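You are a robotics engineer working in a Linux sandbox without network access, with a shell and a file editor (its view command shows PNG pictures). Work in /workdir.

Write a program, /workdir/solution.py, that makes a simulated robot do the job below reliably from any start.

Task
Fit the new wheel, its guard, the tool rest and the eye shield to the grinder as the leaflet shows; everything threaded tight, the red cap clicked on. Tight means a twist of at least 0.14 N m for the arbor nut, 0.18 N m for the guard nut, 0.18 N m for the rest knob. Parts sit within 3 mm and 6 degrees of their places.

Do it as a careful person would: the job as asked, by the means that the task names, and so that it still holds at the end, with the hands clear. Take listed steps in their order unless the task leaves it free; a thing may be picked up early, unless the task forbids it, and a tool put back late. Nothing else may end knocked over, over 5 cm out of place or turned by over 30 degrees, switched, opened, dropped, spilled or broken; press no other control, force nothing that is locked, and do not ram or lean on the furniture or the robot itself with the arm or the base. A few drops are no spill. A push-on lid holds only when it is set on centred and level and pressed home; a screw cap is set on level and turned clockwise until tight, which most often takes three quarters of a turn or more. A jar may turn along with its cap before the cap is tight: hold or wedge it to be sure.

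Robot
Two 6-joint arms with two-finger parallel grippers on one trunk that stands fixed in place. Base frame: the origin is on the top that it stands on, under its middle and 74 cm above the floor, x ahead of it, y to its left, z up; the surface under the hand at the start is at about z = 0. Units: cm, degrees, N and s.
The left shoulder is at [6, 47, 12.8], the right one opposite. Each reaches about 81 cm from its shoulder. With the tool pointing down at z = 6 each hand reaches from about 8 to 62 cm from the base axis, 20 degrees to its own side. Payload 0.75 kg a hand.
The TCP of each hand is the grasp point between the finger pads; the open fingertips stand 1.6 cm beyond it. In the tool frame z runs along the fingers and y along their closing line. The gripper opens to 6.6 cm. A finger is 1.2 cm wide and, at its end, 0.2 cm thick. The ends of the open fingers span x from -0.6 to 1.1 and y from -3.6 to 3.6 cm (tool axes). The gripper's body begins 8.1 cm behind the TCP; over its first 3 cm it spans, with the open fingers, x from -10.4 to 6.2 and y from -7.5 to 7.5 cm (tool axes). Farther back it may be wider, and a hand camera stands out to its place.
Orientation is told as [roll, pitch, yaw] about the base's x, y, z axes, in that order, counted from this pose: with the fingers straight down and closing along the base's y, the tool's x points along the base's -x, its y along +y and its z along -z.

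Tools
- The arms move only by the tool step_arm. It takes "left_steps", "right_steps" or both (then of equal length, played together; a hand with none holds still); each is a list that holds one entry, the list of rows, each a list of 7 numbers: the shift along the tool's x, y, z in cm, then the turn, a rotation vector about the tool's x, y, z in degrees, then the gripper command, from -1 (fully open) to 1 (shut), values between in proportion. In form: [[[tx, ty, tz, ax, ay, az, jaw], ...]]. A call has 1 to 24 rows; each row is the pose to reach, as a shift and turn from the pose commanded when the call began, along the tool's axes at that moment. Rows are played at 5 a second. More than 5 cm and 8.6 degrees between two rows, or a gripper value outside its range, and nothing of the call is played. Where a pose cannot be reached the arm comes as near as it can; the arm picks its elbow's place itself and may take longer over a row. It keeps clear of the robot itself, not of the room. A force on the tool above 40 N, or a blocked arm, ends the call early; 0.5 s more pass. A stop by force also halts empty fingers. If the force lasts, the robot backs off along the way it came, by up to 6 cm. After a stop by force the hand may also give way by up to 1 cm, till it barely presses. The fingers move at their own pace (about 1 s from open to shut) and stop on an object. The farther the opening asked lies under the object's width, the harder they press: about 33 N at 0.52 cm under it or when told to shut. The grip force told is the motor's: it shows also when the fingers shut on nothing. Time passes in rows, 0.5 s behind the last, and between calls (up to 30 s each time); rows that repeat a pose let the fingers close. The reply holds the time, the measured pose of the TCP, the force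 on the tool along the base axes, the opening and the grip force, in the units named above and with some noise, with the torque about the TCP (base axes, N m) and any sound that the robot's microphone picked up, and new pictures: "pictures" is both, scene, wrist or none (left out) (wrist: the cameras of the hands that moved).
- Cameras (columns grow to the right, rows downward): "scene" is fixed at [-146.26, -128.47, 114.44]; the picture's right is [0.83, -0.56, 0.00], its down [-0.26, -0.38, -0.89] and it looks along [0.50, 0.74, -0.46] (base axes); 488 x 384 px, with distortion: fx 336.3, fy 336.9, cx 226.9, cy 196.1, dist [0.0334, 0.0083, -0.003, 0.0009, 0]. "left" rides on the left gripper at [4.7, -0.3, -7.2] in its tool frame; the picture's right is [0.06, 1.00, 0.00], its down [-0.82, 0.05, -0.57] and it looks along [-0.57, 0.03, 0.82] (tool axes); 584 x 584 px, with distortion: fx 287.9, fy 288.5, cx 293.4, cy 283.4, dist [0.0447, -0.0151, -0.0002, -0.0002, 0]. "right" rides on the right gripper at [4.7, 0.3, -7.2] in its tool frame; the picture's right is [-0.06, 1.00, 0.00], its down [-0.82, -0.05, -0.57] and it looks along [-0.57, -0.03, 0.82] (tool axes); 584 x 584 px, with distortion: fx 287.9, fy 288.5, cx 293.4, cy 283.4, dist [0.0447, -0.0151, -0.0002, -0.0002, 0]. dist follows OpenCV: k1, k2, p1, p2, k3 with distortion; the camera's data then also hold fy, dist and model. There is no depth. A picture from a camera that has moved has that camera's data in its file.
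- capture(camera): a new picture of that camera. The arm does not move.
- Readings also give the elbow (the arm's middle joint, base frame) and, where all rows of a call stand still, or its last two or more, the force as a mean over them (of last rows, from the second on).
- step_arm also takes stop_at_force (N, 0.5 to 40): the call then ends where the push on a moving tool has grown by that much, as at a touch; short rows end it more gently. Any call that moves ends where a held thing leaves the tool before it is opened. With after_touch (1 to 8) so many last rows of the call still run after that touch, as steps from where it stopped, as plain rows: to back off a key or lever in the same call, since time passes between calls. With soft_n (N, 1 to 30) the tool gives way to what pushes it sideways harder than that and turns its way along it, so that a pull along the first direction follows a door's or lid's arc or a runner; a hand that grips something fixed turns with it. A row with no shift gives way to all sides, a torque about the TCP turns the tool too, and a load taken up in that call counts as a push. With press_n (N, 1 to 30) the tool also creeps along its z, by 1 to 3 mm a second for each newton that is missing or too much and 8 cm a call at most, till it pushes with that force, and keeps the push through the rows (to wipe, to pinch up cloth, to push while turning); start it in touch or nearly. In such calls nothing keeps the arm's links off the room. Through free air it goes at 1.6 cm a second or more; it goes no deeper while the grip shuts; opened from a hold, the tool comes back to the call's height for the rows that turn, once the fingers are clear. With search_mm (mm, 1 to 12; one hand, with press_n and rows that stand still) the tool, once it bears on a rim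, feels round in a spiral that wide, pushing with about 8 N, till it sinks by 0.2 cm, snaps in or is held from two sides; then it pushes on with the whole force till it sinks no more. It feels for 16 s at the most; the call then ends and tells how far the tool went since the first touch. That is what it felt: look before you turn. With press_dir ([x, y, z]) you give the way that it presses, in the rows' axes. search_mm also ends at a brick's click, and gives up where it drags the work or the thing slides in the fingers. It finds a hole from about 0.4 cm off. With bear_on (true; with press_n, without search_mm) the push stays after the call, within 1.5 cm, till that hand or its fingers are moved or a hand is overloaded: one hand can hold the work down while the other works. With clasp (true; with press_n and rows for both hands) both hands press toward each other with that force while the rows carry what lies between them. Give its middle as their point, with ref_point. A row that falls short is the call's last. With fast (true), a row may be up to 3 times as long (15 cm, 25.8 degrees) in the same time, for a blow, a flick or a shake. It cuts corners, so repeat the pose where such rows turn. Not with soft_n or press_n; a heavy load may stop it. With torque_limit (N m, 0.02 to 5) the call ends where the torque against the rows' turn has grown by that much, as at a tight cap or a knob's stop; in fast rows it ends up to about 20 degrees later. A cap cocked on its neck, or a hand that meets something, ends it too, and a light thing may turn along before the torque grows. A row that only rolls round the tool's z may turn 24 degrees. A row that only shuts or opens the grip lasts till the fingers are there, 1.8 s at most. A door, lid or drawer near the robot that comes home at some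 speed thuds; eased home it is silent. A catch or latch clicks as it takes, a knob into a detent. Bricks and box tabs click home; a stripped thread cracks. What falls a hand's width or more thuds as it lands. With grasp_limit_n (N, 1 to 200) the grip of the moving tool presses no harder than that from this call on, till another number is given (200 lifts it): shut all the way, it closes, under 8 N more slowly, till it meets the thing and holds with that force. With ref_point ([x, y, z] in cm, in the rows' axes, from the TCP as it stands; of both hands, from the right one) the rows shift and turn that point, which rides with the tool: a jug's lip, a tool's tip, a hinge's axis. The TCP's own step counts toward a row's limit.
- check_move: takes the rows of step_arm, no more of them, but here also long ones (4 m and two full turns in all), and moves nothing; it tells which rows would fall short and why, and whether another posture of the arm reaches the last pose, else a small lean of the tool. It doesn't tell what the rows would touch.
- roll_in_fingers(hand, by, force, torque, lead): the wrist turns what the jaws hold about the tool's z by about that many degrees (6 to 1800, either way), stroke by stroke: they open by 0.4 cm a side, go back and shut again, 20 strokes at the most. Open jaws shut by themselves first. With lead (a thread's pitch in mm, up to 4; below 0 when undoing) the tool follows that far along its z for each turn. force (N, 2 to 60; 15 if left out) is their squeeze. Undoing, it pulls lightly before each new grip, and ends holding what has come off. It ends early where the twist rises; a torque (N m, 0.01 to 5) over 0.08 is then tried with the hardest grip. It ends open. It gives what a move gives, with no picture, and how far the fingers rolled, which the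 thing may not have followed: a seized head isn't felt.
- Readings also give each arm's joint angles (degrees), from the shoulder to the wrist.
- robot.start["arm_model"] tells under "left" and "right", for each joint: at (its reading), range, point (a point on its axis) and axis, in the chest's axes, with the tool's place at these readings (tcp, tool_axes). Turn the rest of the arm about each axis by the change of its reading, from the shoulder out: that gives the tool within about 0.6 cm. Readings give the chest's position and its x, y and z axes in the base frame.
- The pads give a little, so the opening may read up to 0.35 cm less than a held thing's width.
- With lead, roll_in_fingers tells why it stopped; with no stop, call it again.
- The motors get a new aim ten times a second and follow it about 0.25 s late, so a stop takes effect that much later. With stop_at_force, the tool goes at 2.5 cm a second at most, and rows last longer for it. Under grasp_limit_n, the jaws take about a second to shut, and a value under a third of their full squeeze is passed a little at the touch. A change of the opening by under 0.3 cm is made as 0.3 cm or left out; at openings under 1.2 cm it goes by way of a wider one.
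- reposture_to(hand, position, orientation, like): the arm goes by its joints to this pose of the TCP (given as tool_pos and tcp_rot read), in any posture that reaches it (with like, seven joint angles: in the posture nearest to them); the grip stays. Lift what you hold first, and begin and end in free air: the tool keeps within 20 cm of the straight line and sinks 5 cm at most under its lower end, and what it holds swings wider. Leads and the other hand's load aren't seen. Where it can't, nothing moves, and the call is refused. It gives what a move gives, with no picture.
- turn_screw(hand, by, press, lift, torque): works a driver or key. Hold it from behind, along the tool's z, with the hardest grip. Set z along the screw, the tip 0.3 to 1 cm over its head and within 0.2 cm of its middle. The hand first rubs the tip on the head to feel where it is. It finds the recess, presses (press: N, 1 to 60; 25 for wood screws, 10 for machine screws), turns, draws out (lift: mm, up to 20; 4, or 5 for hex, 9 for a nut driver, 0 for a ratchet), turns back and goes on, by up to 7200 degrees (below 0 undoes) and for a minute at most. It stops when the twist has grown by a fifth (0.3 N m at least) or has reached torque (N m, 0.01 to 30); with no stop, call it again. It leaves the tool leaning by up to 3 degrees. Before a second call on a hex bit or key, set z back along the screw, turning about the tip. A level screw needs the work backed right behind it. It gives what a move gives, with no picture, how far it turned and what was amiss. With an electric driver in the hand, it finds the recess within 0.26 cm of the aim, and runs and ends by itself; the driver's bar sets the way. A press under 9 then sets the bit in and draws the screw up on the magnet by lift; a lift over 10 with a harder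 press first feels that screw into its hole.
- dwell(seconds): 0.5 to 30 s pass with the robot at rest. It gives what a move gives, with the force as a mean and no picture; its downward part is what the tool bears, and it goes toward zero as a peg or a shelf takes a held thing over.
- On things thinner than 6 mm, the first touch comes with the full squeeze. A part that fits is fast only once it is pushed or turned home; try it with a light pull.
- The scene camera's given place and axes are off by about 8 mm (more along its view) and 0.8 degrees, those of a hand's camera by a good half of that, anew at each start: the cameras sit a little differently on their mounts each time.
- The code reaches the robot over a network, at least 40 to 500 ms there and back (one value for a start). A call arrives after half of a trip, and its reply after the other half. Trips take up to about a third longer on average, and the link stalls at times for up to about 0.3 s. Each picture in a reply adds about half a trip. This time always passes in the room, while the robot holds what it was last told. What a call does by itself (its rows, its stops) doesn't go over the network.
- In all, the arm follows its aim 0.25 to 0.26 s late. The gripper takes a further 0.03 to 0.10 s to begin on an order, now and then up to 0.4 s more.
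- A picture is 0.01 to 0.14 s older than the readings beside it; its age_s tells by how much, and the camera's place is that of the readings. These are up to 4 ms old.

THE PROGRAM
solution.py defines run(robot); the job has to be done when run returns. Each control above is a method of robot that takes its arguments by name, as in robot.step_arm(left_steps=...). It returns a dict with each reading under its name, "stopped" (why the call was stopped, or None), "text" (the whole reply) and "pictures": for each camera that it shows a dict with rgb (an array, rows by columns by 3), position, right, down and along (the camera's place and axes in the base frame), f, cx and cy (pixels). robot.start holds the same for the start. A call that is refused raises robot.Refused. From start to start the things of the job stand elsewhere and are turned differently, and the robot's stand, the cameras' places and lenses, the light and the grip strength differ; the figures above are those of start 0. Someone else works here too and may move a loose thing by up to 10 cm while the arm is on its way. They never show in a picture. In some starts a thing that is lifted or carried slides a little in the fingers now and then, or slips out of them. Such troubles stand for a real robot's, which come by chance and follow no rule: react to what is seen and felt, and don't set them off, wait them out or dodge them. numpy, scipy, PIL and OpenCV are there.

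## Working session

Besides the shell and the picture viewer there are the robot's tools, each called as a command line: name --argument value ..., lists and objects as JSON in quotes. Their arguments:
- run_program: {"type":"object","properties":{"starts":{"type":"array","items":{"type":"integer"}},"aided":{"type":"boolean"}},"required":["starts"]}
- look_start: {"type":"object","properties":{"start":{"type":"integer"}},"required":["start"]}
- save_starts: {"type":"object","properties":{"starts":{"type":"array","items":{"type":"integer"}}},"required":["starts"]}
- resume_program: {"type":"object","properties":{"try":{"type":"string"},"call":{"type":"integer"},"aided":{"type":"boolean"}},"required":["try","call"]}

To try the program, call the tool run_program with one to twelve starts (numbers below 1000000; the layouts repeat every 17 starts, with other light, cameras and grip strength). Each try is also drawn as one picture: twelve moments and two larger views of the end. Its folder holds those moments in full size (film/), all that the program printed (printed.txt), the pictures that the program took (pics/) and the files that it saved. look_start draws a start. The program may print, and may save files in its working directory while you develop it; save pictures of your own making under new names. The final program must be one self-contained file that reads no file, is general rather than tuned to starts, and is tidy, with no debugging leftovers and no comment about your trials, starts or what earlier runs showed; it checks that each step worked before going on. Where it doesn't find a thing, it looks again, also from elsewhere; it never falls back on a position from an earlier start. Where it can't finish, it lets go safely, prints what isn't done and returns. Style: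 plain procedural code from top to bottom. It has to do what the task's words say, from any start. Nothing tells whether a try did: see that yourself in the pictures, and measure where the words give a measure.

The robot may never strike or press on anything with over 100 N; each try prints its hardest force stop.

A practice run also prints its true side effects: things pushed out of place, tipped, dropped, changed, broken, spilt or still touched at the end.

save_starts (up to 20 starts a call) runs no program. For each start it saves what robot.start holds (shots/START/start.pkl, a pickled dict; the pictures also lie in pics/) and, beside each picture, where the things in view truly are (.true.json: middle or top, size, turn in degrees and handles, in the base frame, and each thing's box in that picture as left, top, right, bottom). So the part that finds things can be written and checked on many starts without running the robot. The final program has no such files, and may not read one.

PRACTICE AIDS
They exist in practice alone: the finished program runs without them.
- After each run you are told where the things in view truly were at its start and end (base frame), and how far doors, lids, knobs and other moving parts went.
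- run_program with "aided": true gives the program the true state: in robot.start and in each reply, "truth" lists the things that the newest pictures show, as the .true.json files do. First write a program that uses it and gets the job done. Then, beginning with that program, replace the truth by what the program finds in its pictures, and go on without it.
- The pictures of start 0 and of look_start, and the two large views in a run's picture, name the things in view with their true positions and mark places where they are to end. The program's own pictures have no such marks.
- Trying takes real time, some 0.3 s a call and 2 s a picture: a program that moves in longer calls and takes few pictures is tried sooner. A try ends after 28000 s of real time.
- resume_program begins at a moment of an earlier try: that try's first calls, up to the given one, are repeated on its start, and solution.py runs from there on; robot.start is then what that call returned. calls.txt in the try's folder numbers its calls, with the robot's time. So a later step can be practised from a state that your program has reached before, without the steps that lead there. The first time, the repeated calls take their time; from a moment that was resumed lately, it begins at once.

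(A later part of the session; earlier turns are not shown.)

```bash
cd /workdir && cat src/s5_find.py src/s7_plan.py
```

```text
# ----------------------------------------------------------------------------- finding things

# Tones are red-blue and green-purple balances, counted from the table's: the two middles, then their spreads.
TONES = {'grey': (-.3, -.035, .14, .05), 'pale blue': (-.6, 0., .1, .045), 'blue': (-1., -.1, .3, .09), 'yellow': (.65, .27, .35, .11),
         'orange': (.75, -.22, .3, .07), 'red': (.5, -.38, .25, .09), 'pink': (.15, -.22, .3, .1), 'wood': (.28, .03, .09, .04),
         'paper': (-.15, -.02, .12, .05)}
# For each kind: its tones, how often its outline repeats in a turn (0: round), and the height at which it shows best.
LOOKS = {'grinder': (('grey',), 1, 12.5), 'leaflet': (('paper',), 1, .5), 'wheel': (('grey', 'red'), 0, 1.5),
         'hood': (('pale blue',), 1, 4.7), 'guard back': (('pale blue',), 1, .25), 'peg board': (('wood',), 2, 1.),
         'tool rest': (('orange',), 1, .5), 'eye shield': (('blue',), 1, 4.), 'cap': (('red',), 0, 1.),
         'bush': (('yellow',), 0, 1.4), 'guard nut': (('yellow',), 0, 1.4), 'bearing': (('grey', 'pink'), 0, 1.),
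         'flange': (('grey',), 0, .7), 'spark guard': (('grey',), 1, .7), 'knob': (('grey',), 4, 2.2),
         'arbor nut': (('grey',), 0, 1.), 'collar': (('grey',), 0, .9), 'sleeve': (('grey',), 0, 4.45)}
STANDS = {'wheel': (3., 0.), 'sleeve': (0., 1.2)}
FOUND = .5
BENCH_LOW, BENCH_HIGH, MAP_STEP = np.array([-6., -84.]), np.array([76., 62.]), .2
table_tone, finger_masks = {}, {}


def balance(colours):
    level = np.log(colours.astype(np.float32) + 6)
    return np.stack([level[..., 0] - level[..., 2], level[..., 1] - (level[..., 0] + level[..., 2]) / 2], -1)


def likeness(view, colours, tones):
    """How much colours have one of the tones, and not the table's, from 0 to 1."""
    off = balance(colours) - table_tone[view['hand']]
    apart = np.min([(((off - np.float32(TONES[tone][:2])) / np.float32(TONES[tone][2:])) ** 2).sum(-1) for tone in tones], 0)
    return np.exp(-.25 * apart ** 2) * (1 - np.exp(-.25 * ((off / np.float32([.1, .05])) ** 2).sum(-1) ** 2))


def clear_pixels(view, things=()):
    """Mask of the pixels that show neither the hand's fingers nor any of the things."""
    rows, columns = view['rgb'].shape[:2]
    key = view['hand'], round(view['opening'], 1)
    if key not in finger_masks:
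        rays = local_rays(view, level_grid((1.5, 1.5), (columns, rows), 4, 0.)[..., :2])
        free = ~behind_fingers(view, view['pose'][0] + 30 * rays @ view['pose'][1].T, .2)
        finger_masks[key] = free.reshape(-1, len(np.arange(1.5, columns, 4))).astype(np.uint8)
    mask = cv2.resize(finger_masks[key], (columns, rows), interpolation=cv2.INTER_NEAREST)
    for shape, (origin, axes) in things:
        for solid in shape['solids']:
            outline = solid['loops'][0]
            bottom, top = [project(view, origin + np.c_[outline, np.full(len(outline), z)] @ axes.T) for z in (solid['low'][2], solid['high'][2])]
            if min(bottom.min(), top.min()) > -900:
                for polygon in [bottom, top, *np.stack([bottom, top, np.roll(top, 1, 0), np.roll(bottom, 1, 0)], 1)]:
                    cv2.fillPoly(mask, [np.round(polygon).astype(np.int32)], 0)
    return cv2.erode(mask, np.ones((3, 3), np.uint8))


def learn_table_tone(views):
    for hand in HANDS:
        colours = []
        for view in (view for view in views if view['hand'] == hand):
            pixels = project(view, level_grid((8., -55.), (52., 60.), 1., 0.))
            colours.append(sample(view['rgb'], pixels)[sample(clear_pixels(view), pixels, cv2.INTER_NEAREST) > 0])
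        tones = balance(np.vstack(colours))
        counts, edges = np.histogram(tones[:, 0], np.arange(-.5, 1.5, .02))
        commonest = edges[np.convolve(counts, np.ones(5), 'same').argmax()]
        table_tone[hand] = np.median(tones[np.abs(tones[:, 0] - commonest) < .08], 0)


def tone_map(views, masks, tones, height, low, high):
    """For each cell of a level plane, how much it has the tones in the views that see it, and the weight of those views."""
    grid = level_grid(low, high, MAP_STEP, height)
    total, weight = np.zeros(grid.shape[:2], np.float32), np.zeros(grid.shape[:2], np.float32)
    for view, mask in zip(views, masks):
        eye = view['pose'][0]
        first, last = [np.clip((eye[:2] + reach - low) / MAP_STEP, 0, grid.shape[1::-1]).astype(int) for reach in (-46, 46)]
        window = slice(first[1], last[1]), slice(first[0], last[0])
        if grid[window].size and eye[2] > height + 3:
            coarse = level_grid(*(low + MAP_STEP * (np.array([first, last + 3]) + 1.5)), 4 * MAP_STEP, height)
            pixels = cv2.resize(project(view, coarse).astype(np.float32), None, fx=4, fy=4)[:last[1] - first[1], :last[0] - first[0]]
            seen = sample(mask, pixels, cv2.INTER_NEAREST) > 0
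            near = (900 / ((grid[window][seen] - np.float32(eye)) ** 2).sum(-1)) ** 1.5
            total[window][seen] += near * likeness(view, sample(view['rgb'], pixels)[seen], tones)
            weight[window][seen] += near
    return total, weight


def cross_section(shape, height, yaw, size):
    """What the shape fills at a height, and a band around it, as square stencils for the maps."""
    stencils = np.zeros((2, 8 * size + 4, 8 * size + 4), np.uint8)
    for solid in shape['solids']:
        if solid['low'][2] <= height <= solid['high'][2]:
            loops = [np.round(turned(loop, yaw) / MAP_STEP * 4 + 4 * size + 1.5).astype(np.int32) for loop in solid['loops']]
            cv2.fillPoly(stencils[0], loops, 255)
            cv2.fillPoly(stencils[1], loops[:1], 255)
    inside, whole = [cv2.resize(stencil, (2 * size + 1, 2 * size + 1), interpolation=cv2.INTER_AREA).astype(np.float32) for stencil in stencils]
    around = cv2.dilate(whole, cv2.getStructuringElement(cv2.MORPH_ELLIPSE, (9, 9))) - whole
    return inside / inside.sum(), around / around.sum()


def proposals(views, masks, kind, stand, low, high, count):
    """Places where the tone map looks like the kind, standing at a height; the likeliest first."""
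    shape, (tones, repeats, height) = SHAPES[kind], LOOKS[kind]
    size = math.ceil(np.linalg.norm(shape['edges'][:, :2], axis=1).max() / MAP_STEP) + 5
    total, weight = tone_map(views, masks, tones, stand + height, low, high)
    found, chosen = [], []
    for yaw in np.arange(0., 360. / repeats, 10.) if 0 < repeats < 3 else (0.,):
        within, without = [cv2.filter2D(total, -1, stencil, borderType=cv2.BORDER_CONSTANT)
                           / (cv2.filter2D(weight, -1, stencil, borderType=cv2.BORDER_CONSTANT) + .1) for stencil in cross_section(shape, height, yaw, size)]
        score = within - .8 * without
        rows, columns = np.nonzero((score >= cv2.dilate(score, np.ones((7, 7), np.uint8))) & (score > .12))
        found += [(score[row, column], *(low + MAP_STEP * np.array([column, row])), yaw) for row, column in zip(rows, columns)]
    for _, x, y, yaw in sorted(found, reverse=True):
        if len(chosen) < count and all(math.hypot(x - other[0], y - other[1]) > 1. or abs(wrap(yaw - other[2])) > 15 for other in chosen):
            chosen.append((x, y, yaw))
    return [upright(x, y, stand, yaw) for x, y, yaw in chosen]


def best_views(views, thing, others, count):
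    """The views that show most of the thing, and largest."""
    shape, (origin, axes) = thing
    points = origin + shape['edges'][::len(shape['edges']) // 24, :3] @ axes.T
    worth = []
    for view in views:
        shown = in_picture(view, project(view, points))
        if shown.any():
            shown[shown] = ~behind_fingers(view, points[shown]) & ~hidden_by(others, points[shown], view['pose'][0])
        worth.append(shown.mean() ** 2 / norm(origin - view['pose'][0]) if shown.mean() > .25 else 0.)
    return [views[i] for i in np.argsort(worth)[::-1][:count] if worth[i] > 0]


def fit_standing(views, kind, pose, others, reach=.5):
    """Fits a thing that stands level near pose. Returns its pose and how well its edges agree."""
    shape, turns = SHAPES[kind], LOOKS[kind][1] > 0
    radius = np.abs(shape['edges'][:, :2]).max()
    steps = step_grid((reach, .1), (reach, .1), None, None, None, (45. if kind == 'knob' else 6. + 20. / radius, 6. / radius) if turns else None)
    pose = search(sights_of(views, [(shape, pose)], others, 4.), pose, steps)
    return refine(sights_of(views, [(shape, pose)], others), pose, [.3, .3, 0, 0, 0, 5. * turns], (2.5, 1.5))[:2]


def find_leaflet(views, masks, others):
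    """The pose of the leaflet's leaning board, or None."""
    found = [(.3, None)]
    for foot in proposals(views, masks, 'leaflet', 0., BENCH_LOW, BENCH_HIGH, 40):
        if foot[0][0] > 25 and abs(yaw_of(foot)) < 50 and len(found) < 8:
            pose = compose(foot, LEAFLET_LEAN)
            near = best_views(views, (LEAFLET, pose), others, 6)
            for steps, blur in ((step_grid((2.5, .5), (4., .5), None, None, None, (7., 1.4)), 3.), (step_grid((.6, .15), (.6, .15), None, None, None, (1.6, .4)), 1.)):
                pose = search(sights_of(near, [(LEAFLET, pose)], others, 12.), pose, steps, blur)
            found.append(refine(sights_of(near, [(LEAFLET, pose)], others, 8.), pose, [.5, .5, .2, 0, .3, 2.])[1::-1])
    return max(found, key=lambda entry: entry[0])[1]


def tone_share(views, kind, pose, others):
    """How much of what lies just within the thing's outline has its tone."""
    shape, shares = SHAPES[kind], []
    for view in views:
        points, _ = visible_edges(view, [(shape, pose)], others, 5.)
        if len(points) > 3:
            middle = pose[0] + pose[1] @ np.r_[0., 0., (shape['low'][2] + shape['high'][2]) / 2]
            inward = middle - points
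            pixels = project(view, points + inward * np.minimum(.25 / np.linalg.norm(inward, axis=1), .5)[:, None])
            shares.append(likeness(view, sample(view['rgb'], pixels[None])[0], LOOKS[kind][0]))
    return float(np.concatenate(shares).mean()) if shares else 0.


def overlap(kind, pose, others):
    shape = SHAPES[kind]
    return distance_to(others, pose[0] + shape['edges'][::7, :3] @ pose[1].T).min() < -.25 or any(
        norm((pose[0] - origin)[:2]) < 1. and abs(pose[0][2] - origin[2]) < 2. for _, (origin, _) in others)


def candidates(views, masks, kind, others, low, high, count):
    """Fits of the kind at its likeliest places: (score, kind, pose)."""
    found = []
    for stand in STANDS.get(kind, (0.,)):
        for pose in proposals(views, masks, kind, stand, low, high, 22 if kind == 'eye shield' else count):
            near = best_views(views, (SHAPES[kind], pose), others, 4)
            if near:
                pose, agreement = fit_standing(near, kind, pose, others)
                doubt = min(1., tone_share(near, kind, pose, others) / .3) * (1 - .15 * (len(near) < min(2, len(views))))
                found.append((agreement * doubt, kind, pose))
    return found


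def find_parts(views, wanted, others, low=BENCH_LOW, high=BENCH_HIGH):
    """Looks for the wanted kinds (one entry a piece) among the other things. Returns the parts that it found."""
    parts, others = [], list(others)
    for group in (('wheel', 'hood', 'guard back'), tuple(LOOKS)[5:]):
        masks = [clear_pixels(view, others) for view in views]
        found = [entry for kind in group if kind in wanted for entry in candidates(views, masks, kind, others, low, high, wanted.count(kind) + 7)]
        for score, kind, pose in sorted(found, key=lambda entry: -entry[0]):
            if score > FOUND and sum(part['kind'] == kind for part in parts) < wanted.count(kind) and not overlap(kind, pose, others):
                parts.append({'kind': kind, 'pose': pose, 'score': score})
                others.append((SHAPES[kind], pose))
                if kind == 'wheel' and pose[0][2] > 1:
                    parts.append({'kind': 'block', 'pose': upright(*pose[0][:2]), 'score': score})
                    others.append((SHAPES['block'], parts[-1]['pose']))
    return parts


# ----------------------------------------------------------------------------- the job and how its parts are held

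SHAFT = (0., 0.)
# In the leaflet's order: the kind, where it goes in the grinder's frame, its height there, and the heights at which it meets something on the way.
STEPS = [('bearing', SHAFT, 11.9, (SHAFT_TIP, 13.8, PLATE)), ('guard back', SHAFT, PLATE, (STUD_TIP, 13.)), ('collar', SHAFT, 13., (SHAFT_TIP, 13.8)),
         ('flange', SHAFT, 14., (SHAFT_TIP,)), ('bush', SHAFT, 14.8, (SHAFT_TIP,)), ('wheel', SHAFT, 14.8, (SHAFT_TIP, 16.4)),
         ('flange', SHAFT, 16.4, (SHAFT_TIP,)), ('arbor nut', SHAFT, 17.2, (SHAFT_TIP,)), *[('sleeve', stud, 12.9, (STUD_TIP,)) for stud in STUDS],
         ('hood', SHAFT, 12.9, (STUD_TIP, 17.4, 13.9)), *[('guard nut', stud, 17.7, (STUD_TIP,)) for stud in STUDS],
         ('tool rest', REST_SCREW, PLATE, (14.1, 13.5)), ('knob', REST_SCREW, 13.3, (14.1,)), ('spark guard', POST, PLATE, (POST_TIP, 18.2)),
         ('eye shield', POST, 13.4, (POST_TIP, 18.2)), ('cap', POST, 18.2, (POST_TIP,))]
# A grip: its middle, the direction of the faces gripped (None: round), their distance, and how low the fingers go.
GRIPS = {'bearing': [(0., 0., None, 3.5, .25)], 'guard back': [(0., 0., None, 4.75, .42)], 'collar': [(0., 0., None, 2.5, .2)],
         'flange': [(0., 0., None, 4.4, .1)], 'bush': [(0., 0., None, 2.5, .45)], 'wheel': [(0., 3.7, 0., 5.1, .95)],
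         'arbor nut': [(0., 0., None, 3., .2)], 'sleeve': [(0., 0., None, 1.3, 2.8)], 'hood': [(0., 0., None, 4.4, 4.95)],
         'guard nut': [(0., 0., None, 2.58, .5)], 'tool rest': [(.7, 3.985, 0., .47, 3.4)], 'knob': [(0., 0., 45., 2.5, 1.2)],
         'spark guard': [(1.75, -1.75, -45., .28, 2.5)], 'eye shield': [(.15, 0., 0., 1.7, 3.3), (0., .15, 90., 1.7, 3.3), (-2.1, -1.76, 40., .3, 3.)],
         'cap': [(0., 0., None, 1.7, .3)]}
TILTS = (0., 10., 20., 30., 40., 50., -10., -20., -30.)
TURN_STEP, BACK_OFF, EASE = 12., 6., .3
grasp_lists = {}


def seat_of(step):
    return compose(scene['grinder'], upright(*step[1], step[2]))


def turns_of(kind):
    repeats = LOOKS[kind][1]
    return np.arange(0., 360., 360. / repeats if repeats else TURN_STEP)


def grasp_pose(grip, azimuth, tilt):
    """The tool's pose in the part's frame."""
    axes = tool_axes(azimuth, tilt)
    return np.array([grip[0], grip[1], grip[4] + .52 * abs(math.sin(math.radians(tilt)))]) - axes @ FINGERTIP, axes


def grasps_of(kind):
    """All ways to hold a kind in which the hand stays clear of the part itself."""
    if kind not in grasp_lists:
        grasp_lists[kind] = []
        for rank, grip in enumerate(GRIPS[kind]):
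            azimuths = (grip[2], grip[2] + 180.) if grip[2] is not None else np.arange(0., 360., TURN_STEP) if LOOKS[kind][1] else (0.,)
            for azimuth, tilt in ((azimuth, tilt) for azimuth in azimuths for tilt in TILTS):
                pose = grasp_pose(grip, azimuth, tilt)
                balls = hand_balls(min(OPEN, grip[3] + 1.))
                balls[:, 3] *= balls[:, 2] < 0
                if clearance(balls, [shifted(pose, 20 * UP)], [(SHAPES[kind], upright(0., 0., 20.))])[0] > -.03:
                    cost = (max(0., abs(tilt) - 10) / 22) ** 2 + .5 * (tilt < 0) + 1.5 * (rank > 1)
                    grasp_lists[kind].append({'pose': pose, 'width': grip[3], 'tilt': tilt, 'cost': cost})
    return grasp_lists[kind]


def backed(pose, by):
    return shifted(pose, -by * pose[1][:, 2])


def pick_path(tool):
    return [tool, tool, backed(tool, 1.), backed(tool, 2.5), backed(tool, BACK_OFF)]


def lift_path(tool, pose):
    lifted = shifted(tool, (2.2 if .5 < pose[0][2] < 2 else .8) * UP)
    return [lifted, backed(lifted, 2.), backed(lifted, BACK_OFF - 1.)]


def place_path(tool, rise):
    return [shifted(tool, height * UP) for height in (0., .7, .7 + rise / 3, 2 * rise / 3, rise)] + [backed(tool, 2.), backed(tool, BACK_OFF)]


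def rated(hand, kind, pose, grasps, path_of, gaps, obstacles, carried=None):
    """For each grasp its best turn on a part at pose: (cost, the part's pose so turned, opening)."""
    best = [(math.inf, None, None)] * len(grasps)
    for width in {grasp['width'] for grasp in grasps}:
        options = []
        for index, grasp in enumerate(grasps):
            for turn in turns_of(kind) if grasp['width'] == width else ():
                stand = pose[0], pose[1] @ rot_z(turn)
                path = path_of(compose(stand, grasp['pose']))
                cost = strain(hand, path[0])
                cost = cost if cost == math.inf else max(cost, *(strain(hand, tool) for tool in path[3:]))
                if cost < math.inf:
                    options.append((index, stand, path, cost))
        for gap in gaps if options else ():
            opening = min(OPEN, width + 2 * gap)
            rooms = clearance(hand_balls(opening), [tool for option in options for tool in option[2]], obstacles).reshape(len(options), -1)
            for (index, stand, path, cost), crowded in zip(options, crowding(np.where(rooms[:, 0] > -.12, rooms[:, 1:].min(1), 0.))):
                cost = cost + crowded + 3 * (gaps[0] - gap)
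                if cost < best[index][0] and (carried is None or carried(grasps[index], path[0])):
                    best[index] = cost, stand, opening
    return best


def picks(hand, kind, pose, grasps, obstacles):
    def carried(grasp, tool):
        return clearance(part_balls(kind, invert(grasp['pose'])), lift_path(tool, pose)[1:], obstacles).min() > .1

    return rated(hand, kind, pose, grasps, pick_path, (.9, .45), obstacles, carried)


def release_pose(step):
    """Where the part is let go: at its seat, or as far down as the fingers can follow it."""
    return shifted(seat_of(step), {'bearing': .4, 'collar': .5, 'wheel': 1.}.get(step[0], 0.) * UP)


def placings(hand, step, grasps, obstacles):
    rise = max(step[3][0] + 2., 19.6) - release_pose(step)[0][2]
    return rated(hand, step[0], release_pose(step), grasps, lambda tool: place_path(tool, rise), (EASE,), obstacles)


def best_move(hand, part, grasps, gives, obstacles):
    """The cheapest way for a hand to take a part with one of the grasps, each of which has its way to give it away."""
    options = sorted(((grasp, give) for grasp, give in zip(grasps, gives) if give[0] < math.inf), key=lambda option: option[0]['cost'] + option[1][0])
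    takes = picks(hand, part['kind'], part['pose'], [grasp for grasp, _ in options], obstacles)
    moves = [{'cost': grasp['cost'] + take[0] + give[0], 'hand': hand, 'part': part, 'grasp': grasp, 'stand': take[1], 'opening': take[2], 'to': give[1]}
             for (grasp, give), take in zip(options, takes)]
    return min(moves + [{'cost': math.inf}], key=lambda move: move['cost'])


def free_spots(kind, obstacles):
    """Places between the arms where a part of the kind can be set down; the roomiest and handiest first."""
    radius = np.linalg.norm(SHAPES[kind]['edges'][:, :2], axis=1).max()
    spots = level_grid((12., -36.), (47., 37.), 2., 0.).reshape(-1, 3).astype(float)
    rings = np.vstack([np.c_[circle(reach)[::2], np.full(len(circle(reach)[::2]), height)] for reach in (.1, radius / 2, radius, radius + 3.) for height in (.5, 4., 11.)])
    room = distance_to(obstacles, spots[:, None] + rings).min(1)
    spots, chosen = spots[room > .3][np.argsort((np.linalg.norm(spots - (24., 0., 0.), axis=1) / 25 - room)[room > .3])], []
    for spot in spots:
        if len(chosen) < 6 and all(norm(spot - before) > 9 for before in chosen):
            chosen.append(spot)
    return chosen


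def plan_move(step):
    """The next move toward a step: straight to the grinder if one grasp serves, else to a better place on the table."""
    kind, grasps = step[0], grasps_of(step[0])
    gives = {hand: placings(hand, step, grasps, things()) for hand in HANDS}
    parts = [part for part in scene['loose'] if part['kind'] == kind]
    best = min((best_move(hand, part, grasps, gives[hand], things(part)) for hand in HANDS for part in parts), key=lambda move: move['cost'])
    if best['cost'] < 5.:
        return best
    for part in parts:
        obstacles = things(part)
        takes = {hand: picks(hand, kind, part['pose'], grasps, obstacles) for hand in HANDS}
        usable = {hand: [grasps[i] for i in np.argsort([grasp['cost'] + take[0] for grasp, take in zip(grasps, takes[hand])])[:12]] for hand in HANDS}
        for spot in free_spots(kind, obstacles):
            for yaw in np.arange(0., 360., 120. if len(grasps) > 100 else 30.) if 0 < LOOKS[kind][1] < 4 else (0.,):
                there = {'kind': kind, 'pose': upright(*spot, yaw)}
                onward = 2.5 + min(best_move(hand, there, grasps, gives[hand], obstacles)['cost'] for hand in HANDS)
                for hand in HANDS if onward < best['cost'] else ():
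                    move = best_move(hand, part, usable[hand], picks(hand, kind, there['pose'], usable[hand], obstacles), obstacles)
                    if move['cost'] + onward < best['cost']:
                        best = dict(move, cost=move['cost'] + onward, staged=True)
            if best['cost'] < 6.:
                return best
    return best
```

```bash
cd /workdir && cat src/s8_survey.py src/s9_handle.py
```

```text
# ----------------------------------------------------------------------------- looking the bench over

# Poses of the left hand (place, azimuth, tilt) and its opening; the right hand mirrors them half a round later.
SURVEY = [((44., 22., 27.), -80., 20., OPEN), ((35., 14., 27.), -45., 15., OPEN), ((30., 18., 28.), 10., 10., 0.), ((18., 14., 28.), -70., 5., OPEN),
          ((14., 22., 28.), 0., 0., OPEN), ((18., 26., 28.), -130., 5., OPEN), ((30., 34., 29.), -75., 10., 0.), ((30., 36., 29.), 55., 10., 3.3),
          ((30., 47., 31.), 0., 0., OPEN), ((20., 66., 28.), 35., -5., OPEN), ((42., 58., 29.), 20., 5., OPEN), ((42., 36., 29.), -10., 0., OPEN)]
PARKED = (24., 44., 31.), -10., 0.
WANTED = [step[0] for step in STEPS] + ['peg board']


def sided(hand, place, azimuth, tilt):
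    side = 1. if hand == 'left' else -1.
    return np.array(place) * (1., side, 1.), tool_axes(side * azimuth, tilt)


def survey(robot):
    views = []
    for index in range(len(SURVEY)):
        commands = {}
        for hand, stop in (('left', SURVEY[index]), ('right', SURVEY[index - 6])):
            arms[hand]['asked'] = stop[3]
            commands[hand] = commands_for(hand, paced(hand, [joints(hand), inverse(hand, sided(hand, *stop[:3]))]), 0.)
            commands[hand] += commands[hand][-1:]
        reply = play(robot, commands, pictures='wrist')
        views += [look(robot, hand, reply) for hand in HANDS]
    return views


def find_grinder(views):
    masks, found = [clear_pixels(view, ROBOT) for view in views], [(.38, None)]
    for pose in proposals(views, masks, 'grinder', 0., BENCH_LOW + (20., 0.), BENCH_HIGH, 8):
        near = best_views(views, (GRINDER, pose), [], 6)
        found.append(fit_standing(near, 'grinder', pose, [])[::-1])
    return max(found, key=lambda entry: entry[0])[1]


def learn_scene(views):
    """Finds what stands on the bench. Returns whether the grinder is among it."""
    learn_table_tone(views)
    scene['grinder'] = find_grinder(views)
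    if scene['grinder'] is None:
        return False
    scene['fixed'] = ROBOT + [(GRINDER, scene['grinder'])]
    board = find_leaflet(views, [clear_pixels(view, things()) for view in views], things())
    if board is not None:
        scene['fixed'] += [(LEAFLET, board), (LEAFLET_FOOT, upright(*board[0][:2], 0., yaw_of(board)))]
    scene['loose'] = find_parts(views, WANTED, things())
    return True


def park(robot, hand):
    pose = sided(hand, *PARKED)
    if not arms[hand]['part']:
        arms[hand]['asked'] = OPEN
    return norm(tool_pose(hand)[0] - pose[0]) < 4 or travel(robot, hand, pose, things()) is not None


def viewpoints(hand, target, tilts, distances):
    """Tool poses within reach from which the hand's camera looks at the target: (strain, azimuth, tilt, distance, pose, the camera's place)."""
    mount = camera_mount(hand, calibration[hand])
    for azimuth, tilt, distance in ((a, t, d) for a in np.arange(-180., 180., 15.) for t in tilts for d in distances):
        axes = tool_axes(azimuth, tilt)
        eye = target - distance * axes @ mount[1][:, 2]
        pose = eye - axes @ mount[0], axes
        if strain(hand, pose) < math.inf:
            yield strain(hand, pose), azimuth, tilt, distance, pose, eye


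def look_around(robot, spot, count):
    """Views of the table round a spot from several sides."""
    target, views, taken = np.r_[spot, 1.], [], []
    patch = target + level_grid((-8., -8.), (8.1, 8.1), 4., 0.).reshape(-1, 3)
    options = [(cost / 4 + distance / 30 + tilt / 40 + 3 * hidden_by(things(), patch, eye).mean(), azimuth, hand, pose)
               for hand in HANDS for cost, azimuth, tilt, distance, pose, eye in viewpoints(hand, target, (-10., 5., 20.), (30., 38.))]
    for _, azimuth, hand, pose in sorted(options, key=lambda option: option[0]):
        if len(views) < count and all(abs(wrap(azimuth - before)) > 50 for before in taken) and clearance(hand_balls(OPEN, 3), [pose], things())[0] > 1.7:
            taken.append(azimuth)
            park(robot, other(hand))
            arms[hand]['asked'] = OPEN
            reply = travel(robot, hand, pose, things(), still=2, pictures='wrist')
            views += [look(robot, hand, reply)] if reply else []
    return views


def search_near(robot, kind, spot):
    """Looks for a part round the spot where it was last. Returns whether it is found."""
    views = look_around(robot, spot, 3)
    found = find_parts(views, [kind], things(), spot - 18., spot + 18.)
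    say('search', kind, spot, len(views), [(pp(part['pose']), round(part['score'], 2)) for part in found])  # DBG
    keepviews(f'search{len(CALLS)}', views)  # DBG
    scene['loose'] += found
    return bool(found)


# ----------------------------------------------------------------------------- picking up

def pick_up(robot, hand, part, grasp, stand, opening):
    """Looks at the part from close by, grips it and lifts it. Returns whether it is held."""
    arm, kind = arms[hand], part['kind']
    arm['asked'] = OPEN
    reply = travel(robot, hand, backed(compose(stand, grasp['pose']), BACK_OFF), things(), still=2, pictures='wrist')
    if not reply:
        return False
    view = look(robot, hand, reply)
    pose, agreement = fit_standing([view], kind, stand, things(part), .8)
    part.update(pose=pose, score=agreement)
    tool = compose(pose, grasp['pose'])
    arm['asked'] = opening
    for back, speed in ((2.5, 1.), (1.1, .5), (.35, .3), (0., .2)):
        glide(robot, hand, [backed(tool, back)], speed)
    set_jaws(robot, hand, 0.)
    hold = compose(invert(tool_pose(hand)), pose)
    shots('pick', [view], None, (SHAPES[kind], pose))  # DBG
    arm.update(part=part, hold=shifted(hold, (0., (invert(grasp['pose'])[0] - hold[0])[1], 0.)), width=grasp['width'])
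    scene['loose'] = [loose for loose in scene['loose'] if loose is not part]
    glide(robot, hand, lift_path(tool_pose(hand), pose), .6)
    return arm['part'] is not None


# ----------------------------------------------------------------------------- watching the work

SEEN = .36


def watch_pose(hand, target, worker_poses, part_thing):
    """Where the free hand sees best what the other one does at the target."""
    worker = other(hand)
    bodies = [arm_things(worker, inverse(worker, pose)) for pose in worker_poses]
    shape, (origin, axes) = part_thing
    rim = origin + shape['edges'][::len(shape['edges']) // 40, :3] @ axes.T
    points = np.vstack([rim[~hidden_by([part_thing], rim + (0, 0, .03), rim.mean(0) + 30 * UP)][:30], np.linspace(target - .6 * UP, target + UP, 12)])
    first_sight = (target - compose(worker_poses[0], camera_mount(worker, calibration[worker]))[0])[:2]
    options = [(cost / 3 + (distance / 16) ** 2 + 2 * math.cos(math.radians(azimuth - heading(first_sight))) ** 2 + .3 * (tilt < 20), pose, eye)
               for cost, azimuth, tilt, distance, pose, eye in viewpoints(hand, target, (15., 30., 42.), (15., 18., 22., 27., 34.))]
    best = math.inf, None
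    for cost, pose, eye in sorted(options, key=lambda option: option[0]):
        if cost < best[0]:
            cost += 3 * hidden_by(bodies[0][:1] + assembly(), points + .04 * UP, eye).mean()
            if cost < best[0] and clearance(hand_balls(OPEN, 3), [pose], things() + sum(bodies, []))[0] > 1.7:
                best = cost, pose
    return best[1]


def anchor(view, others):
    """Sets the view's pose right against the grinder and what is fitted to it."""
    top = shifted(scene['grinder'], 15. * UP)
    pose = search(sights_of([view], assembly(), others, 6.), top, step_grid((.3, .1), (.3, .1), (.3, .1)))
    view['pose'] = compose(compose(top, invert(pose)), view['pose'])
    pose, agreement, _ = refine(sights_of([view], assembly(), others), top, [.15, .15, .15, .25, .25, .25], (2.5, 1.5))
    view['pose'] = compose(compose(top, invert(pose)), view['pose'])
    view['tool'] = compose(view['pose'], invert(camera_mount(view['hand'], calibration[view['hand']])))
    return agreement


def fit_at_grinder(views, kind, pose, guesses):
    """Fits a part at the grinder in both hands' views; each guess tells by which steps it may be off, the likeliest first.

    Returns its pose and how well its edges agree.
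    """
    shape, bodies, found = SHAPES[kind], [arm_things(other(view['hand']))[:1] for view in views], []
    for view, body in zip(views, bodies):
        anchor(view, [(shape, pose)] + body)

    def sights(at, spacing):
        return [(view, *visible_edges(view, [(shape, at)], assembly() + body, spacing)) for view, body in zip(views, bodies)]

    for rank, ways in enumerate(guesses):
        fit = home_in(sights(pose, 3. + shape['high'][0] / 2), pose, ways)
        for reaches in ((3., 2.), (2., 1.5)):
            fit, agreement, _ = refine(sights(fit, 3.), fit, ways, reaches, pose)
        found.append((agreement - .025 * rank, agreement, fit))
    say('   fits', [round(entry[1], 2) for entry in found])  # DBG
    return max(found, key=lambda entry: entry[0])[:0:-1]


def slide_ways(hand, size):
    """The steps by which the held part is likely to be off: a little every way, more where it can slide between the fingers."""
    (origin, _), (position, axes), turns = held_pose(hand), tool_pose(hand), LOOKS[arms[hand]['part']['kind']][1] > 0
    pivot = np.r_[np.radians(np.cross(axes[:, 1], origin - position - axes @ FINGERTIP)), axes[:, 1]]
    slides = [np.r_[.2 * axes[:, 0], 0, 0, 0], np.r_[.15 * axes[:, 2], 0, 0, 0], 3. * pivot, np.r_[0, 0, 0, 2. * turns * UP]]
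    return np.vstack([size * np.array(slides), np.diag([.15, .15, .15, .4, .4, 0.])[:5]])


def measure_held(robot, hand, reply=None):
    """Corrects the part's hold by both hands' views. Returns how well its edges agree."""
    views, kind = [look(robot, side, reply) for side in (hand, other(hand))], arms[hand]['part']['kind']
    pose, agreement = fit_at_grinder(views, kind, held_pose(hand), [slide_ways(hand, size) for size in (.15, 1., 1.7, 3.)])
    before = held_pose(hand)  # DBG
    arms[hand]['hold'] = compose(invert(tool_pose(hand)), pose)
    say('measured', round(agreement, 2), pp(held_pose(hand), before), truth(kind, pose[0]))  # DBG
    shots('aim', views, hand)  # DBG
    return agreement


# ----------------------------------------------------------------------------- setting a part on its pin

def tool_for(hand, pose):
    return compose(pose, invert(arms[hand]['hold']))


def at_height(pose, height):
    return np.r_[pose[0][:2], height], pose[1]


def height_of(hand):
    return held_pose(hand)[0][2]


def bring(robot, hand, step, seat):
    """Carries the held part over its pin and sets the other hand to watch."""
    kind, entry = step[0], step[3][0]
    hover = at_height(seat, max(entry + 2., 19.6))
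    if not travel(robot, hand, tool_for(hand, hover), things()):
        return False
    poses = [tool_for(hand, at_height(seat, height)) for height in (entry + .5, hover[0][2], seat[0][2])]
    watch = watch_pose(other(hand), at_height(seat, entry)[0], poses + [backed(poses[-1], BACK_OFF)], (SHAPES[kind], at_height(seat, entry + .5)))
    return watch is not None and travel(robot, other(hand), watch, things()) is not None


def aim(robot, hand, seat, height):
    """Brings the part down to just over a height at which it meets something, correcting by what both cameras see."""
    above = 1.2
    for _ in range(5):
        reply = glide(robot, hand, [tool_for(hand, at_height(seat, height + above))], .35, still=2, pictures='wrist')
        if not arms[hand]['part']:
            return False
        before = held_pose(hand)
        agreement = measure_held(robot, hand, reply)
        change = pose_error(held_pose(hand), before)
        say('aim', above, pp(held_pose(hand), seat), forces(hand))  # DBG
        settled = norm(change[:3]) + norm(change[3:]) / 12 < .6
        if above < 1 and settled:
            return agreement > SEEN
        above = .55 if settled else 1.2
    return False


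def wiggle(robot, hand, seat, radius):
    """Rubs the part round on what it has met, pressing lightly."""
    height = height_of(hand) - .25
    turns = np.linspace(0., 5 * math.pi, 20)
    path = [tool_for(hand, shifted(at_height(seat, height), radius * min(1., .3 + a / 9) * np.array([math.cos(a), math.sin(a), 0.]))) for a in turns]
    path = [inverse(hand, pose) for pose in path + [tool_for(hand, at_height(seat, height))]]
    play(robot, {hand: commands_for(hand, [q for q in path if q is not None], None)})


def lower(robot, hand, gates, seat, goal):
    """Lowers the part in small steps till it is at the goal height or stuck. Returns whether it got there."""
    arm, free, target, tries = arms[hand], max(arms[hand]['force'][2], 1.), height_of(hand), 0
    while arm['part'] and target > height_of(hand) - 1.2 and height_of(hand) > goal + .03:
        before = height_of(hand)
        coming = max([gate for gate in gates if gate < before + .35] + [goal])
        target -= np.clip(before - coming - .45, .25, 1.5)
        glide(robot, hand, [tool_for(hand, at_height(seat, target))], .25, .6 if before > max((*gates, goal)) + .15 else None)
        say('  low', round(target, 2), pp(held_pose(hand), seat), forces(hand))  # DBG
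        if before - height_of(hand) > .17 and arm['force'][2] < free + 4.:
            free = min(max(free, arm['force'][2]), 7.)
        elif arm['force'][2] > free + 4. and arm['part']:
            if height_of(hand) < goal + .22 or tries == 4 or not gates:
                break
            tries += 1
            wiggle(robot, hand, seat, .06 + .04 * tries)
            say('  wiggle', pp(held_pose(hand), seat), forces(hand))  # DBG
            target = height_of(hand) - .15
    return bool(arm['part']) and height_of(hand) < goal + .22


def let_go(robot, hand):
    arm = arms[hand]
    set_jaws(robot, hand, min(OPEN, arm['opening'] + .2 + 2 * EASE))
    arm['part'] = None
    lifted = shifted(tool_pose(hand), .7 * UP)
    return glide(robot, hand, [lifted, backed(lifted, BACK_OFF - 1.)], .7, None, still=2, pictures='wrist')


def inspect(robot, hand, kind, pose, reply=None):
    """Looks for a part near its seat with both hands' cameras. Returns its pose and how well its edges agree."""
    views = [look(robot, side, reply) for side in (hand, other(hand))]
    pose, agreement = fit_at_grinder(views, kind, pose, [size * np.diag([.05, .05, .15, .7, .7, 1. * (LOOKS[kind][1] > 0)]) for size in (1., 3., 6.)])
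    shots('seen', views, None, (SHAPES[kind], pose))  # DBG
    return pose, agreement


def put_down(robot, hand, pose):
    """Sets the held part down on the table. Returns whether it stands there."""
    part = arms[hand]['part']
    if not travel(robot, hand, tool_for(hand, shifted(pose, 3. * UP)), things()):
        return False
    glide(robot, hand, [tool_for(hand, shifted(pose, .9 * UP))], .5)
    lower(robot, hand, (), pose, pose[0][2])
    if arms[hand]['part']:
        scene['loose'].append(dict(part, pose=(np.r_[held_pose(hand)[0][:2], pose[0][2]], pose[1])))
        let_go(robot, hand)
        return True
    return False


# ----------------------------------------------------------------------------- threads

def swing(hand, seat, opening):
    """From which to which turn about its pin, counted from seat, the hand can follow the held part."""
    ends, obstacles = [], things() + arm_things(other(hand))
    for way in (1, -1):
        turn = 0.
        while abs(turn) < 100:
            tool = tool_for(hand, (seat[0], rot_z(turn + 6 * way) @ seat[1]))
            if strain(hand, tool) > 3.5 or clearance(hand_balls(opening), [tool], obstacles)[0] < -.05:
                break
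            turn += 6 * way
        ends.append(turn)
    return ends


def turn_about(robot, hand, seat, start, end, heights, trust=None, **options):
    count = math.ceil(abs(end - start) / 6.5)
    path = [inverse(hand, tool_for(hand, (np.r_[seat[0][:2], height], rot_z(turn) @ seat[1])))
            for turn, height in zip(np.linspace(start, end, count + 1)[1:], np.linspace(*heights, count + 1)[1:])]
    return play(robot, {hand: commands_for(hand, [q for q in path if q is not None], trust)}, **options)
```

```bash
cd /workdir && cat dev/dbg.py dev/e4.py dev/load.py dev/z.py dev/m.py dev/o.sh
```

```text
import pickle,time,os
np.set_printoptions(precision=2,suppress=True,linewidth=200)
OUT=open('out.txt','w'); CALLS=[]; T0=time.time()
def say(*a): print(len(CALLS),*a,file=OUT,flush=True)
class Spy:
    def __init__(s,r): s.r=r; s.start=r.start; s.Refused=r.Refused; s.last=r.start
    def __getattr__(s,n):
        f=getattr(s.r,n)
        def g(**k):
            r=f(**k); CALLS.append((n,{a:b for a,b in k.items() if not a.endswith('_steps')},[h for h in HANDS if h+'_steps' in k],{h:arms[h]['command'] for h in HANDS},{a:b for a,b in r.items() if a not in('pictures','text')}))
            if 'time' in r and n!='capture': s.last=r
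            odd={a:r[a] for a in r if not a.startswith(('left_','right_','chest')) and 'joints allow' not in a and a not in('text','truth','pictures','time','stops so far') and r[a] is not None}
            if odd and n!='capture': say('  !',n,odd.get('stopped') or odd)
            return r
        return g
def dump(name='state'):
    strip=lambda T:[(('GRINDER' if m is GRINDER else 'LEAFLET' if m is LEAFLET else 'LEAFLET_FOOT'),p) for m,p in T[3:]]
    pickle.dump(dict(cal=calibration,scene={**scene,'fixed':strip(scene['fixed'])},arms=arms,tone=table_tone,n=len(CALLS)),open(name+'.pkl','wb'))
def restore(f):
    d=pickle.load(open(f,'rb')); calibration.update(d['cal']); table_tone.update(d['tone']); [arms[h].update({'unsure':False,**d['arms'][h]}) for h in HANDS]; scene.update(d['scene']); scene['fixed']=ROBOT+[(globals()[n],p) for n,p in d['scene']['fixed']]
def savecalls(): pickle.dump(CALLS,open('calls.pkl','wb'))
def shot(name,view,T,others=(),k=1.5):
    im=cv2.resize(view['rgb'][...,::-1],None,fx=k,fy=k,interpolation=cv2.INTER_CUBIC); im=(255*(im/255.)**.75).astype(np.uint8)
    for t,col in T:
        for p in (project(view,visible_edges(view,t,[x for u,_ in T if u is not t for x in u]+list(others))[0])+.5)*k-.5: cv2.circle(im,(int(p[0]*16),int(p[1]*16)),8,col,-1,cv2.LINE_AA,4)
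    cv2.imwrite(name+'.jpg',im[::-1,::-1],[1,88])
def keepviews(name,views,**k): pickle.dump(dict(views=views,**k),open(name+'.pkl','wb'))
NAME={'guard back':'guard back','shaft collar':'collar','wheel flange':'flange','wheel bush':'bush','new grinding wheel':'wheel','guard sleeve':'sleeve','guard hood':'hood','tool rest':'tool rest','spark guard':'spark guard','eye shield':'eye shield','arbor nut':'arbor nut','guard nut':'guard nut','peg board':'peg board','post cap':'cap','rest knob':'knob','motor bearing':'bearing','wheel block':'block'}
def pp(pose,rel=None):
    if rel is not None: return f"{pose[0]-rel[0]} rot {vec_of(pose[1]@rel[1].T).round(1)}"
    return f"{pose[0]} lean {pose[1][:2,2]*57.3} yaw {yaw_of(pose):.1f}"
def truth(kind,near=None):
    T=[t for t in CALLS[-1][4].get('truth',[]) if NAME.get(t['name'])==kind]
    if near is not None: T=sorted(T,key=lambda t:norm(np.array(t['centre'])-near))[:1]
    return [{k:v for k,v in t.items() if k in('centre','foot_top_z','yaw','tilt')} for t in T]
def forces(h):
    r=[c[4] for c in CALLS if 'time' in c[4] and h+'_wrist_force' in c[4]][-1]; return f"F {np.array(r[h+'_wrist_force'])} T {np.array(r[h+'_ft_torque'])} w {r[h+'_gripper_width']} g {r[h+'_finger_force']}"
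def lag(h): return inverse(h,arms[h]['command'])-arms[h]['q']-sag(h,arms[h]['q'])
def shots(name,views,hand,thing=None):
    thing=thing or (SHAPES[arms[hand]['part']['kind']],held_pose(hand))
    for i,v in enumerate(views): shot(f'{name}{len(CALLS):03d}_{i}',v,[(assembly(),(0,255,0)),([thing],(0,0,255))])
    keepviews(f'{name}{len(CALLS):03d}',views,pose=thing[1],arms=arms,cal=calibration,fitted=scene['fitted'],grinder=scene['grinder'],kind=[k for k in SHAPES if SHAPES[k] is thing[0]][0])
def simple_step(robot,i,finish=True):
    step=STEPS[i]; kind=step[0]
    for attempt in range(4):
        while scene['lost']: search_near(robot,*scene['lost'].pop())
        if not [p for p in scene['loose'] if p['kind']==kind]: say('none',kind); return None
        t=time.process_time(); m=plan_move(step)
        if m['cost']==math.inf: say('no plan',kind); return None
        hand,part,grasp=m['hand'],m['part'],m['grasp']; say('=====',i,kind,round(m['cost'],2),hand,grasp['tilt'],pp(part['pose']),m.get('staged'),round(time.process_time()-t,1),round(time.time()-T0))
        park(robot,other(hand))
        if not pick_up(robot,hand,part,grasp,m['stand'],m['opening']): say('not picked',part['score']); continue
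        say('picked',pp(part['pose']),round(part['score'],2),forces(hand),pp(arms[hand]['hold'],invert(grasp['pose'])))
        if m.get('staged'): say('put',put_down(robot,hand,m['to'])); continue
        seat=seat_of(step)[0],m['to'][1]
        if not bring(robot,hand,step,seat):
            say('no bring')
            if arms[hand]['part']: return None
            continue
        say('aimed',aim(robot,hand,seat,step[3][0]))
        if not arms[hand]['part']: continue
        if not finish: dump(f'aimed{i}'); pickle.dump((hand,seat),open(f'seat{i}.pkl','wb')); say('dumped aimed'); return hand,step,seat,part
        ok=lower(robot,hand,step[3],seat,release_pose(step)[0][2]); say('lowered',ok)
        if not ok: dump(f'stuck{i}'); pickle.dump((hand,seat),open(f'seat{i}.pkl','wb')); say('dumped stuck'); arms[hand]['part'] and measure_held(robot,hand); return None
        pose,a=inspect(robot,hand,kind,seat,let_go(robot,hand)); say('seen',round(a,2),pp(pose,seat),truth(kind,seat[0]))
        part['pose']=seat; scene['fitted'].append(part); dump(f'after{i}'); say('dumped',f'after{i}'); savecalls()
        return pose[0][2]<seat[0][2]+.3
def begin(robot):
    note(robot.start)
    for h in HANDS: settle_command(robot,h)
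    V=survey(robot); say('cal',calibrate(V)); say(learn_scene(V),time.time()-T0); keepviews('survey',V)
    W=list(WANTED); [W.remove(p['kind']) for p in scene['loose'] if p['kind'] in W]; say('missing',W)
    for h in HANDS: park(robot,h)
    dump(); say('dumped state')
def thread_test(robot,hand,step,seat,part,n=10):
    kind=step[0]; arm=arms[hand]
    lower(robot,hand,(),seat,step[2]); say('touch',pp(held_pose(hand),seat),forces(hand),truth(kind,seat[0]))
    dump('touch'); say('dumped touch')
    a,b=swing(hand,at_height(seat,height_of(hand)-.3),arm['width']+.8); say('swing',a,b); at=0.
    for k in range(n):
        z=height_of(hand); mid=np.linspace(at,b,3)
        for u,v in zip(mid,mid[1:]):
            turn_about(robot,hand,seat,u,v,(height_of(hand)-.1,height_of(hand)-.15)); say(' turn',v,pp(held_pose(hand),seat),forces(hand),truth(kind,seat[0]))
        if not arm['part']: break
        w=arm['width']; arm['width']=0; set_jaws(robot,hand,w+.8); z=height_of(hand)
        turn_about(robot,hand,seat,b,a,(z,z),.6); say(' back',pp(held_pose(hand),seat),truth(kind,seat[0])); set_jaws(robot,hand,0.); at=a; say(' shut',forces(hand))
def run(robot):
    robot=Spy(robot)
    try:
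        begin(robot)
        for i in range(7):
            if not simple_step(robot,i): return
        r=simple_step(robot,7,False)
        if r: thread_test(robot,*r,n=3)
    finally: savecalls()
import sys,glob,pickle,time
sys.path.insert(0,'/workdir/dev')
for _f in sorted(glob.glob('/workdir/src/s*.py')): exec(compile(open(_f).read(),_f,'exec'))
np.set_printoptions(precision=2,suppress=True,linewidth=200)
from data import log as loadlog, runof
from mont import mont
TRUTH=pickle.load(open('/workdir/dev/truth.pkl','rb'))
def views_of(L,tags=None):
    V=[]; last=None
    for i,r in enumerate(L):
        if 'left_joint angles' in r: last=r
        for h in HANDS:
            if h in r['pictures'] and (tags is None or r['tag'] in tags):
                v=make_view(h,read_joints(last,h),float(last[h+'_gripper_width']),r['pictures'][h]); v['tag']=r['tag']; v['i']=i; V.append(v)
    return V
def bgr(v): return v['rgb'][...,::-1].copy()
def usecal(s): calibration.update(pickle.load(open(f'/workdir/dev/cal{s}.pkl','rb')))
def zoom(v,box,k,gamma=.6,grid=20,draw=None):
    im=bgr(v) if isinstance(v,dict) else v
    x0,y0,x1,y1=[int(b) for b in box]
    im=cv2.warpAffine(im,np.float32([[k,0,-x0*k+(k-1)/2],[0,k,-y0*k+(k-1)/2]]),(int((x1-x0)*k),int((y1-y0)*k)),flags=cv2.INTER_CUBIC)
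    im=(255*(im/255.)**gamma).astype(np.uint8)
    f=lambda p:(np.asarray(p,float)-[x0,y0])*k+(k-1)/2
    if grid:
        for x in range(-(-x0//grid)*grid,x1,grid):
            for y in range(-(-y0//grid)*grid,y1,grid): cv2.circle(im,tuple(int(round(c)) for c in f((x,y))),1,(0,255,0),-1)
            cv2.putText(im,str(x),(int(f((x,0))[0])-12,10),0,.35,(0,255,0),1)
        for y in range(-(-y0//grid)*grid,y1,grid): cv2.putText(im,str(y),(0,int(f((0,y))[1])+4),0,.35,(0,255,0),1)
    for pts,col in draw or []:
        for p in f(np.reshape(pts,(-1,2))):
            if 0<=p[0]<im.shape[1]-1 and 0<=p[1]<im.shape[0]-1: cv2.circle(im,(int(p[0]*16),int(p[1]*16)),10,col,-1,cv2.LINE_AA,4)
    return im
def tri(obs):
    A=np.zeros((3,3)); b=np.zeros(3)
    for v,uv in obs:
        d=v['pose'][1]@local_rays(v,[uv])[0]; d/=norm(d); P=np.eye(3)-np.outer(d,d); A+=P; b+=P@v['pose'][0]
    X=np.linalg.solve(A,b); return X,np.array([norm(project(v,X)-uv) for v,uv in obs]).round(1)
def overlay(v,things,box=None,k=2,others=(),gamma=.7,grid=0,spacing=3,size=None):
    p,t=visible_edges(v,things,others,spacing); px=project(v,p)
    if box is None:
        if not len(px): px=np.array([[292.,292]])
        c=(px.min(0)+px.max(0))/2; r=(px.max(0)-px.min(0)).max()/2*1.15+6; box=(c[0]-r,c[1]-r,c[0]+r,c[1]+r)
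    if size: k=size/(int(box[2])-int(box[0]))
    im=zoom(v,box,k,gamma,grid,[(px,(0,255,0))])
    return im
def parfit(build,p0,views,free=None,viewspread=None,iters=(3,2,1.5,1.5,1.5),sd=.15,others=()):
    """build(p)->things; fits dict p (keys in free) with optional per-view camera corrections"""
    p=dict(p0); keys=list(free or p)
    def allpts(p): 
        T=build(p); return np.vstack([o+m['edges'][:,:3]@R.T for m,(o,R) in T]),T
    from scipy.spatial import cKDTree
    for reach in iters:
        P,T=allpts(p); D=[]
        for k in keys:
            for e in (1e-5,-1e-5,1e-7):
                Q,_=allpts({**p,k:p[k]+e})
                if Q.shape==P.shape: D.append((Q-P)/e); break
            else: D.append(np.zeros_like(P)); print('topology',k)
        D=np.stack(D,-1); tree=cKDTree(P); n=len(keys); N=n+6*len(views); rows=[]
        for i,v in enumerate(views):
            pts,tg=visible_edges(v,T,others,2.5)
            if not len(pts): continue
            px,nr=edge_normals(v,pts,tg); S=np.einsum('ni,nik->nk',nr,pixel_slopes(v,pts,v['pose'][0])); J=np.zeros((len(pts),N))
            J[:,:n]=np.einsum('ni,nik->nk',S[:,:3],D[tree.query(pts)[1]]); J[:,n+6*i:n+6*i+6]=-S
            rows.append((J,*edge_peaks(v,px,nr,reach+1)))
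        J,O,W=[np.vstack(c) for c in zip(*rows)]
        pri=np.r_[[sd*(20 if k.startswith(('yaw','a_')) else 1) for k in keys],np.tile(viewspread if viewspread is not None else [1e-4]*6,len(views))]
        so=np.r_[np.zeros(n),np.concatenate([pose_error(v['pose'],v.setdefault('pose0',v['pose'])) for v in views])]; x=np.zeros(N)
        for blur in np.maximum(np.array([.6,.6,.45,.45,.35,.35])*reach,.6):
            m=O-(J@x)[:,None]; sh=W*np.exp(-.5*(m/blur)**2); ag=sh.max(1).mean(); sh/=sh.sum(1,keepdims=True)+.25
            A=J.T@(J*sh.sum(1)[:,None])/(2*blur)**2+np.diag(1/pri**2); x+=np.linalg.solve(A,J.T@(sh*m).sum(1)/(2*blur)**2-(so+x)/pri**2)
        for i,k in enumerate(keys): p[k]+=x[i]
        for i,v in enumerate(views): v['pose']=moved(v['pose'],x[n+6*i:n+6*i+6])
    s=np.sqrt(np.diag(np.linalg.inv(A)))
    print('agree',round(ag,3),' '.join(f'{k}={p[k]:.2f}'+(f'(?{s[i]:.2f})' if s[i]>.04 and not k.startswith(('yaw','a_')) else '') for i,k in enumerate(keys)))
    return p
NAME={'guard back':'guard back','shaft collar':'collar','wheel flange':'flange','wheel bush':'bush','new grinding wheel':'wheel','guard sleeve':'sleeve','guard hood':'hood','tool rest':'tool rest','spark guard':'spark guard','eye shield':'eye shield','arbor nut':'arbor nut','guard nut':'guard nut','peg board':'peg board','post cap':'cap','rest knob':'knob','motor bearing':'bearing','wheel block':'block'}
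def true_parts(T):
    out=[]
    for t in T:
        n=NAME.get(t['name'])
        if n:
            m=SHAPES[n]; R=rot_z(t['yaw']+90); c=(m['low']+m['high'])/2
            out.append((n,(np.array([*(np.array(t['centre'])-R@c)[:2],t['foot_top_z'][0]]),R)))
    return out
import os
ALIGN=pickle.load(open('/workdir/dev/align.pkl','rb')) if os.path.exists('/workdir/dev/align.pkl') else {}
GP=pickle.load(open('/workdir/dev/gp.pkl','rb')); LP=pickle.load(open('/workdir/dev/lp.pkl','rb'))
def aligned(s): return [(n,compose(ALIGN[s],p)) for n,p in true_parts(TRUTH[s])]
import json
def restore(f):
    d=pickle.load(open(f,'rb')); calibration.update(d['cal']); table_tone.update(d['tone']); arms.update(d['arms']); scene.update(d['scene']); scene['fixed']=ROBOT+[(globals()[n],p) for n,p in d['scene']['fixed']]
def picview(run,name,reply):
    j=json.load(open(f'/workdir/runs/{run}/pics/{name}.json')); j['rgb']=cv2.imread(f'/workdir/runs/{run}/pics/{name}.png')[...,::-1].copy(); h=name.split('_')[1]
    return make_view(h,read_joints(reply,h),float(reply[h+'_gripper_width']),j)
def say(*a): print(*a)
exec(open('/workdir/dev/load.py').read())
# z.py size run/file.pkl ... : zoomed overlays of the fitted part in both views
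S=int(sys.argv[1]); rows=[]
for f in sys.argv[2:]:
    d=pickle.load(open('/workdir/runs/'+f+'.pkl','rb')); scene['fitted']=d['fitted']; scene['grinder']=d['grinder']; T=[(SHAPES[d['kind']],d['pose'])]
    for v in d['views']:
        px=project(v,d['pose'][0]+SHAPES[d['kind']]['edges'][:,:3]@d['pose'][1].T); c=(px.min(0)+px.max(0))/2; r=int((px.max(0)-px.min(0)).max()*.6+22); c=c.astype(int)
        im=zoom(v,(c[0]-r,c[1]-r,c[0]+r,c[1]+r),S/(2*r),.65,0,[(project(v,visible_edges(v,assembly(),T)[0]),(0,255,0)),(project(v,visible_edges(v,T,assembly())[0]),(0,0,255))])
        im=cv2.resize(im,(S,S))[::-1,::-1].copy(); cv2.putText(im,f.split('/')[-1],(4,14),0,.5,(255,255,255),1); rows.append(im)
c=max(2,1700//S//2*2)
while len(rows)%c and len(rows)>c: rows.append(rows[0]*0)
cv2.imwrite('/tmp/m.png',np.vstack([np.hstack(rows[i:i+c]) for i in range(0,len(rows),c)]))
import sys,cv2,numpy as np
# m.py cols size crop files...
c=int(sys.argv[1]); S=int(sys.argv[2]); F=sys.argv[3:]
ims=[cv2.resize(cv2.imread(f),(S,S),interpolation=cv2.INTER_AREA) for f in F]
for im,f in zip(ims,F): cv2.putText(im,f.split('/')[-1],(4,14),0,.45,(255,255,255),1)
while len(ims)%c: ims.append(ims[0]*0)
cv2.imwrite('/tmp/m.png',np.vstack([np.hstack(ims[i:i+c]) for i in range(0,len(ims),c)]))
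#!/bin/sh
# compact view of a run's out.txt
sed -e "s/'//g" -e 's/  */ /g' -e 's/\[ /[/g' -e 's/ \]/]/g' -e 's/\([[ -]\)0\./\1./g' -e '/ low /s/ T \[[^]]*\].*//' -e '/ low /s/ rot \[[^]]*\]//' -e 's/foot_top_z/z/' -e 's/centre: //' /workdir/runs/$1/out.txt | cut -c1-${2:-220}
```

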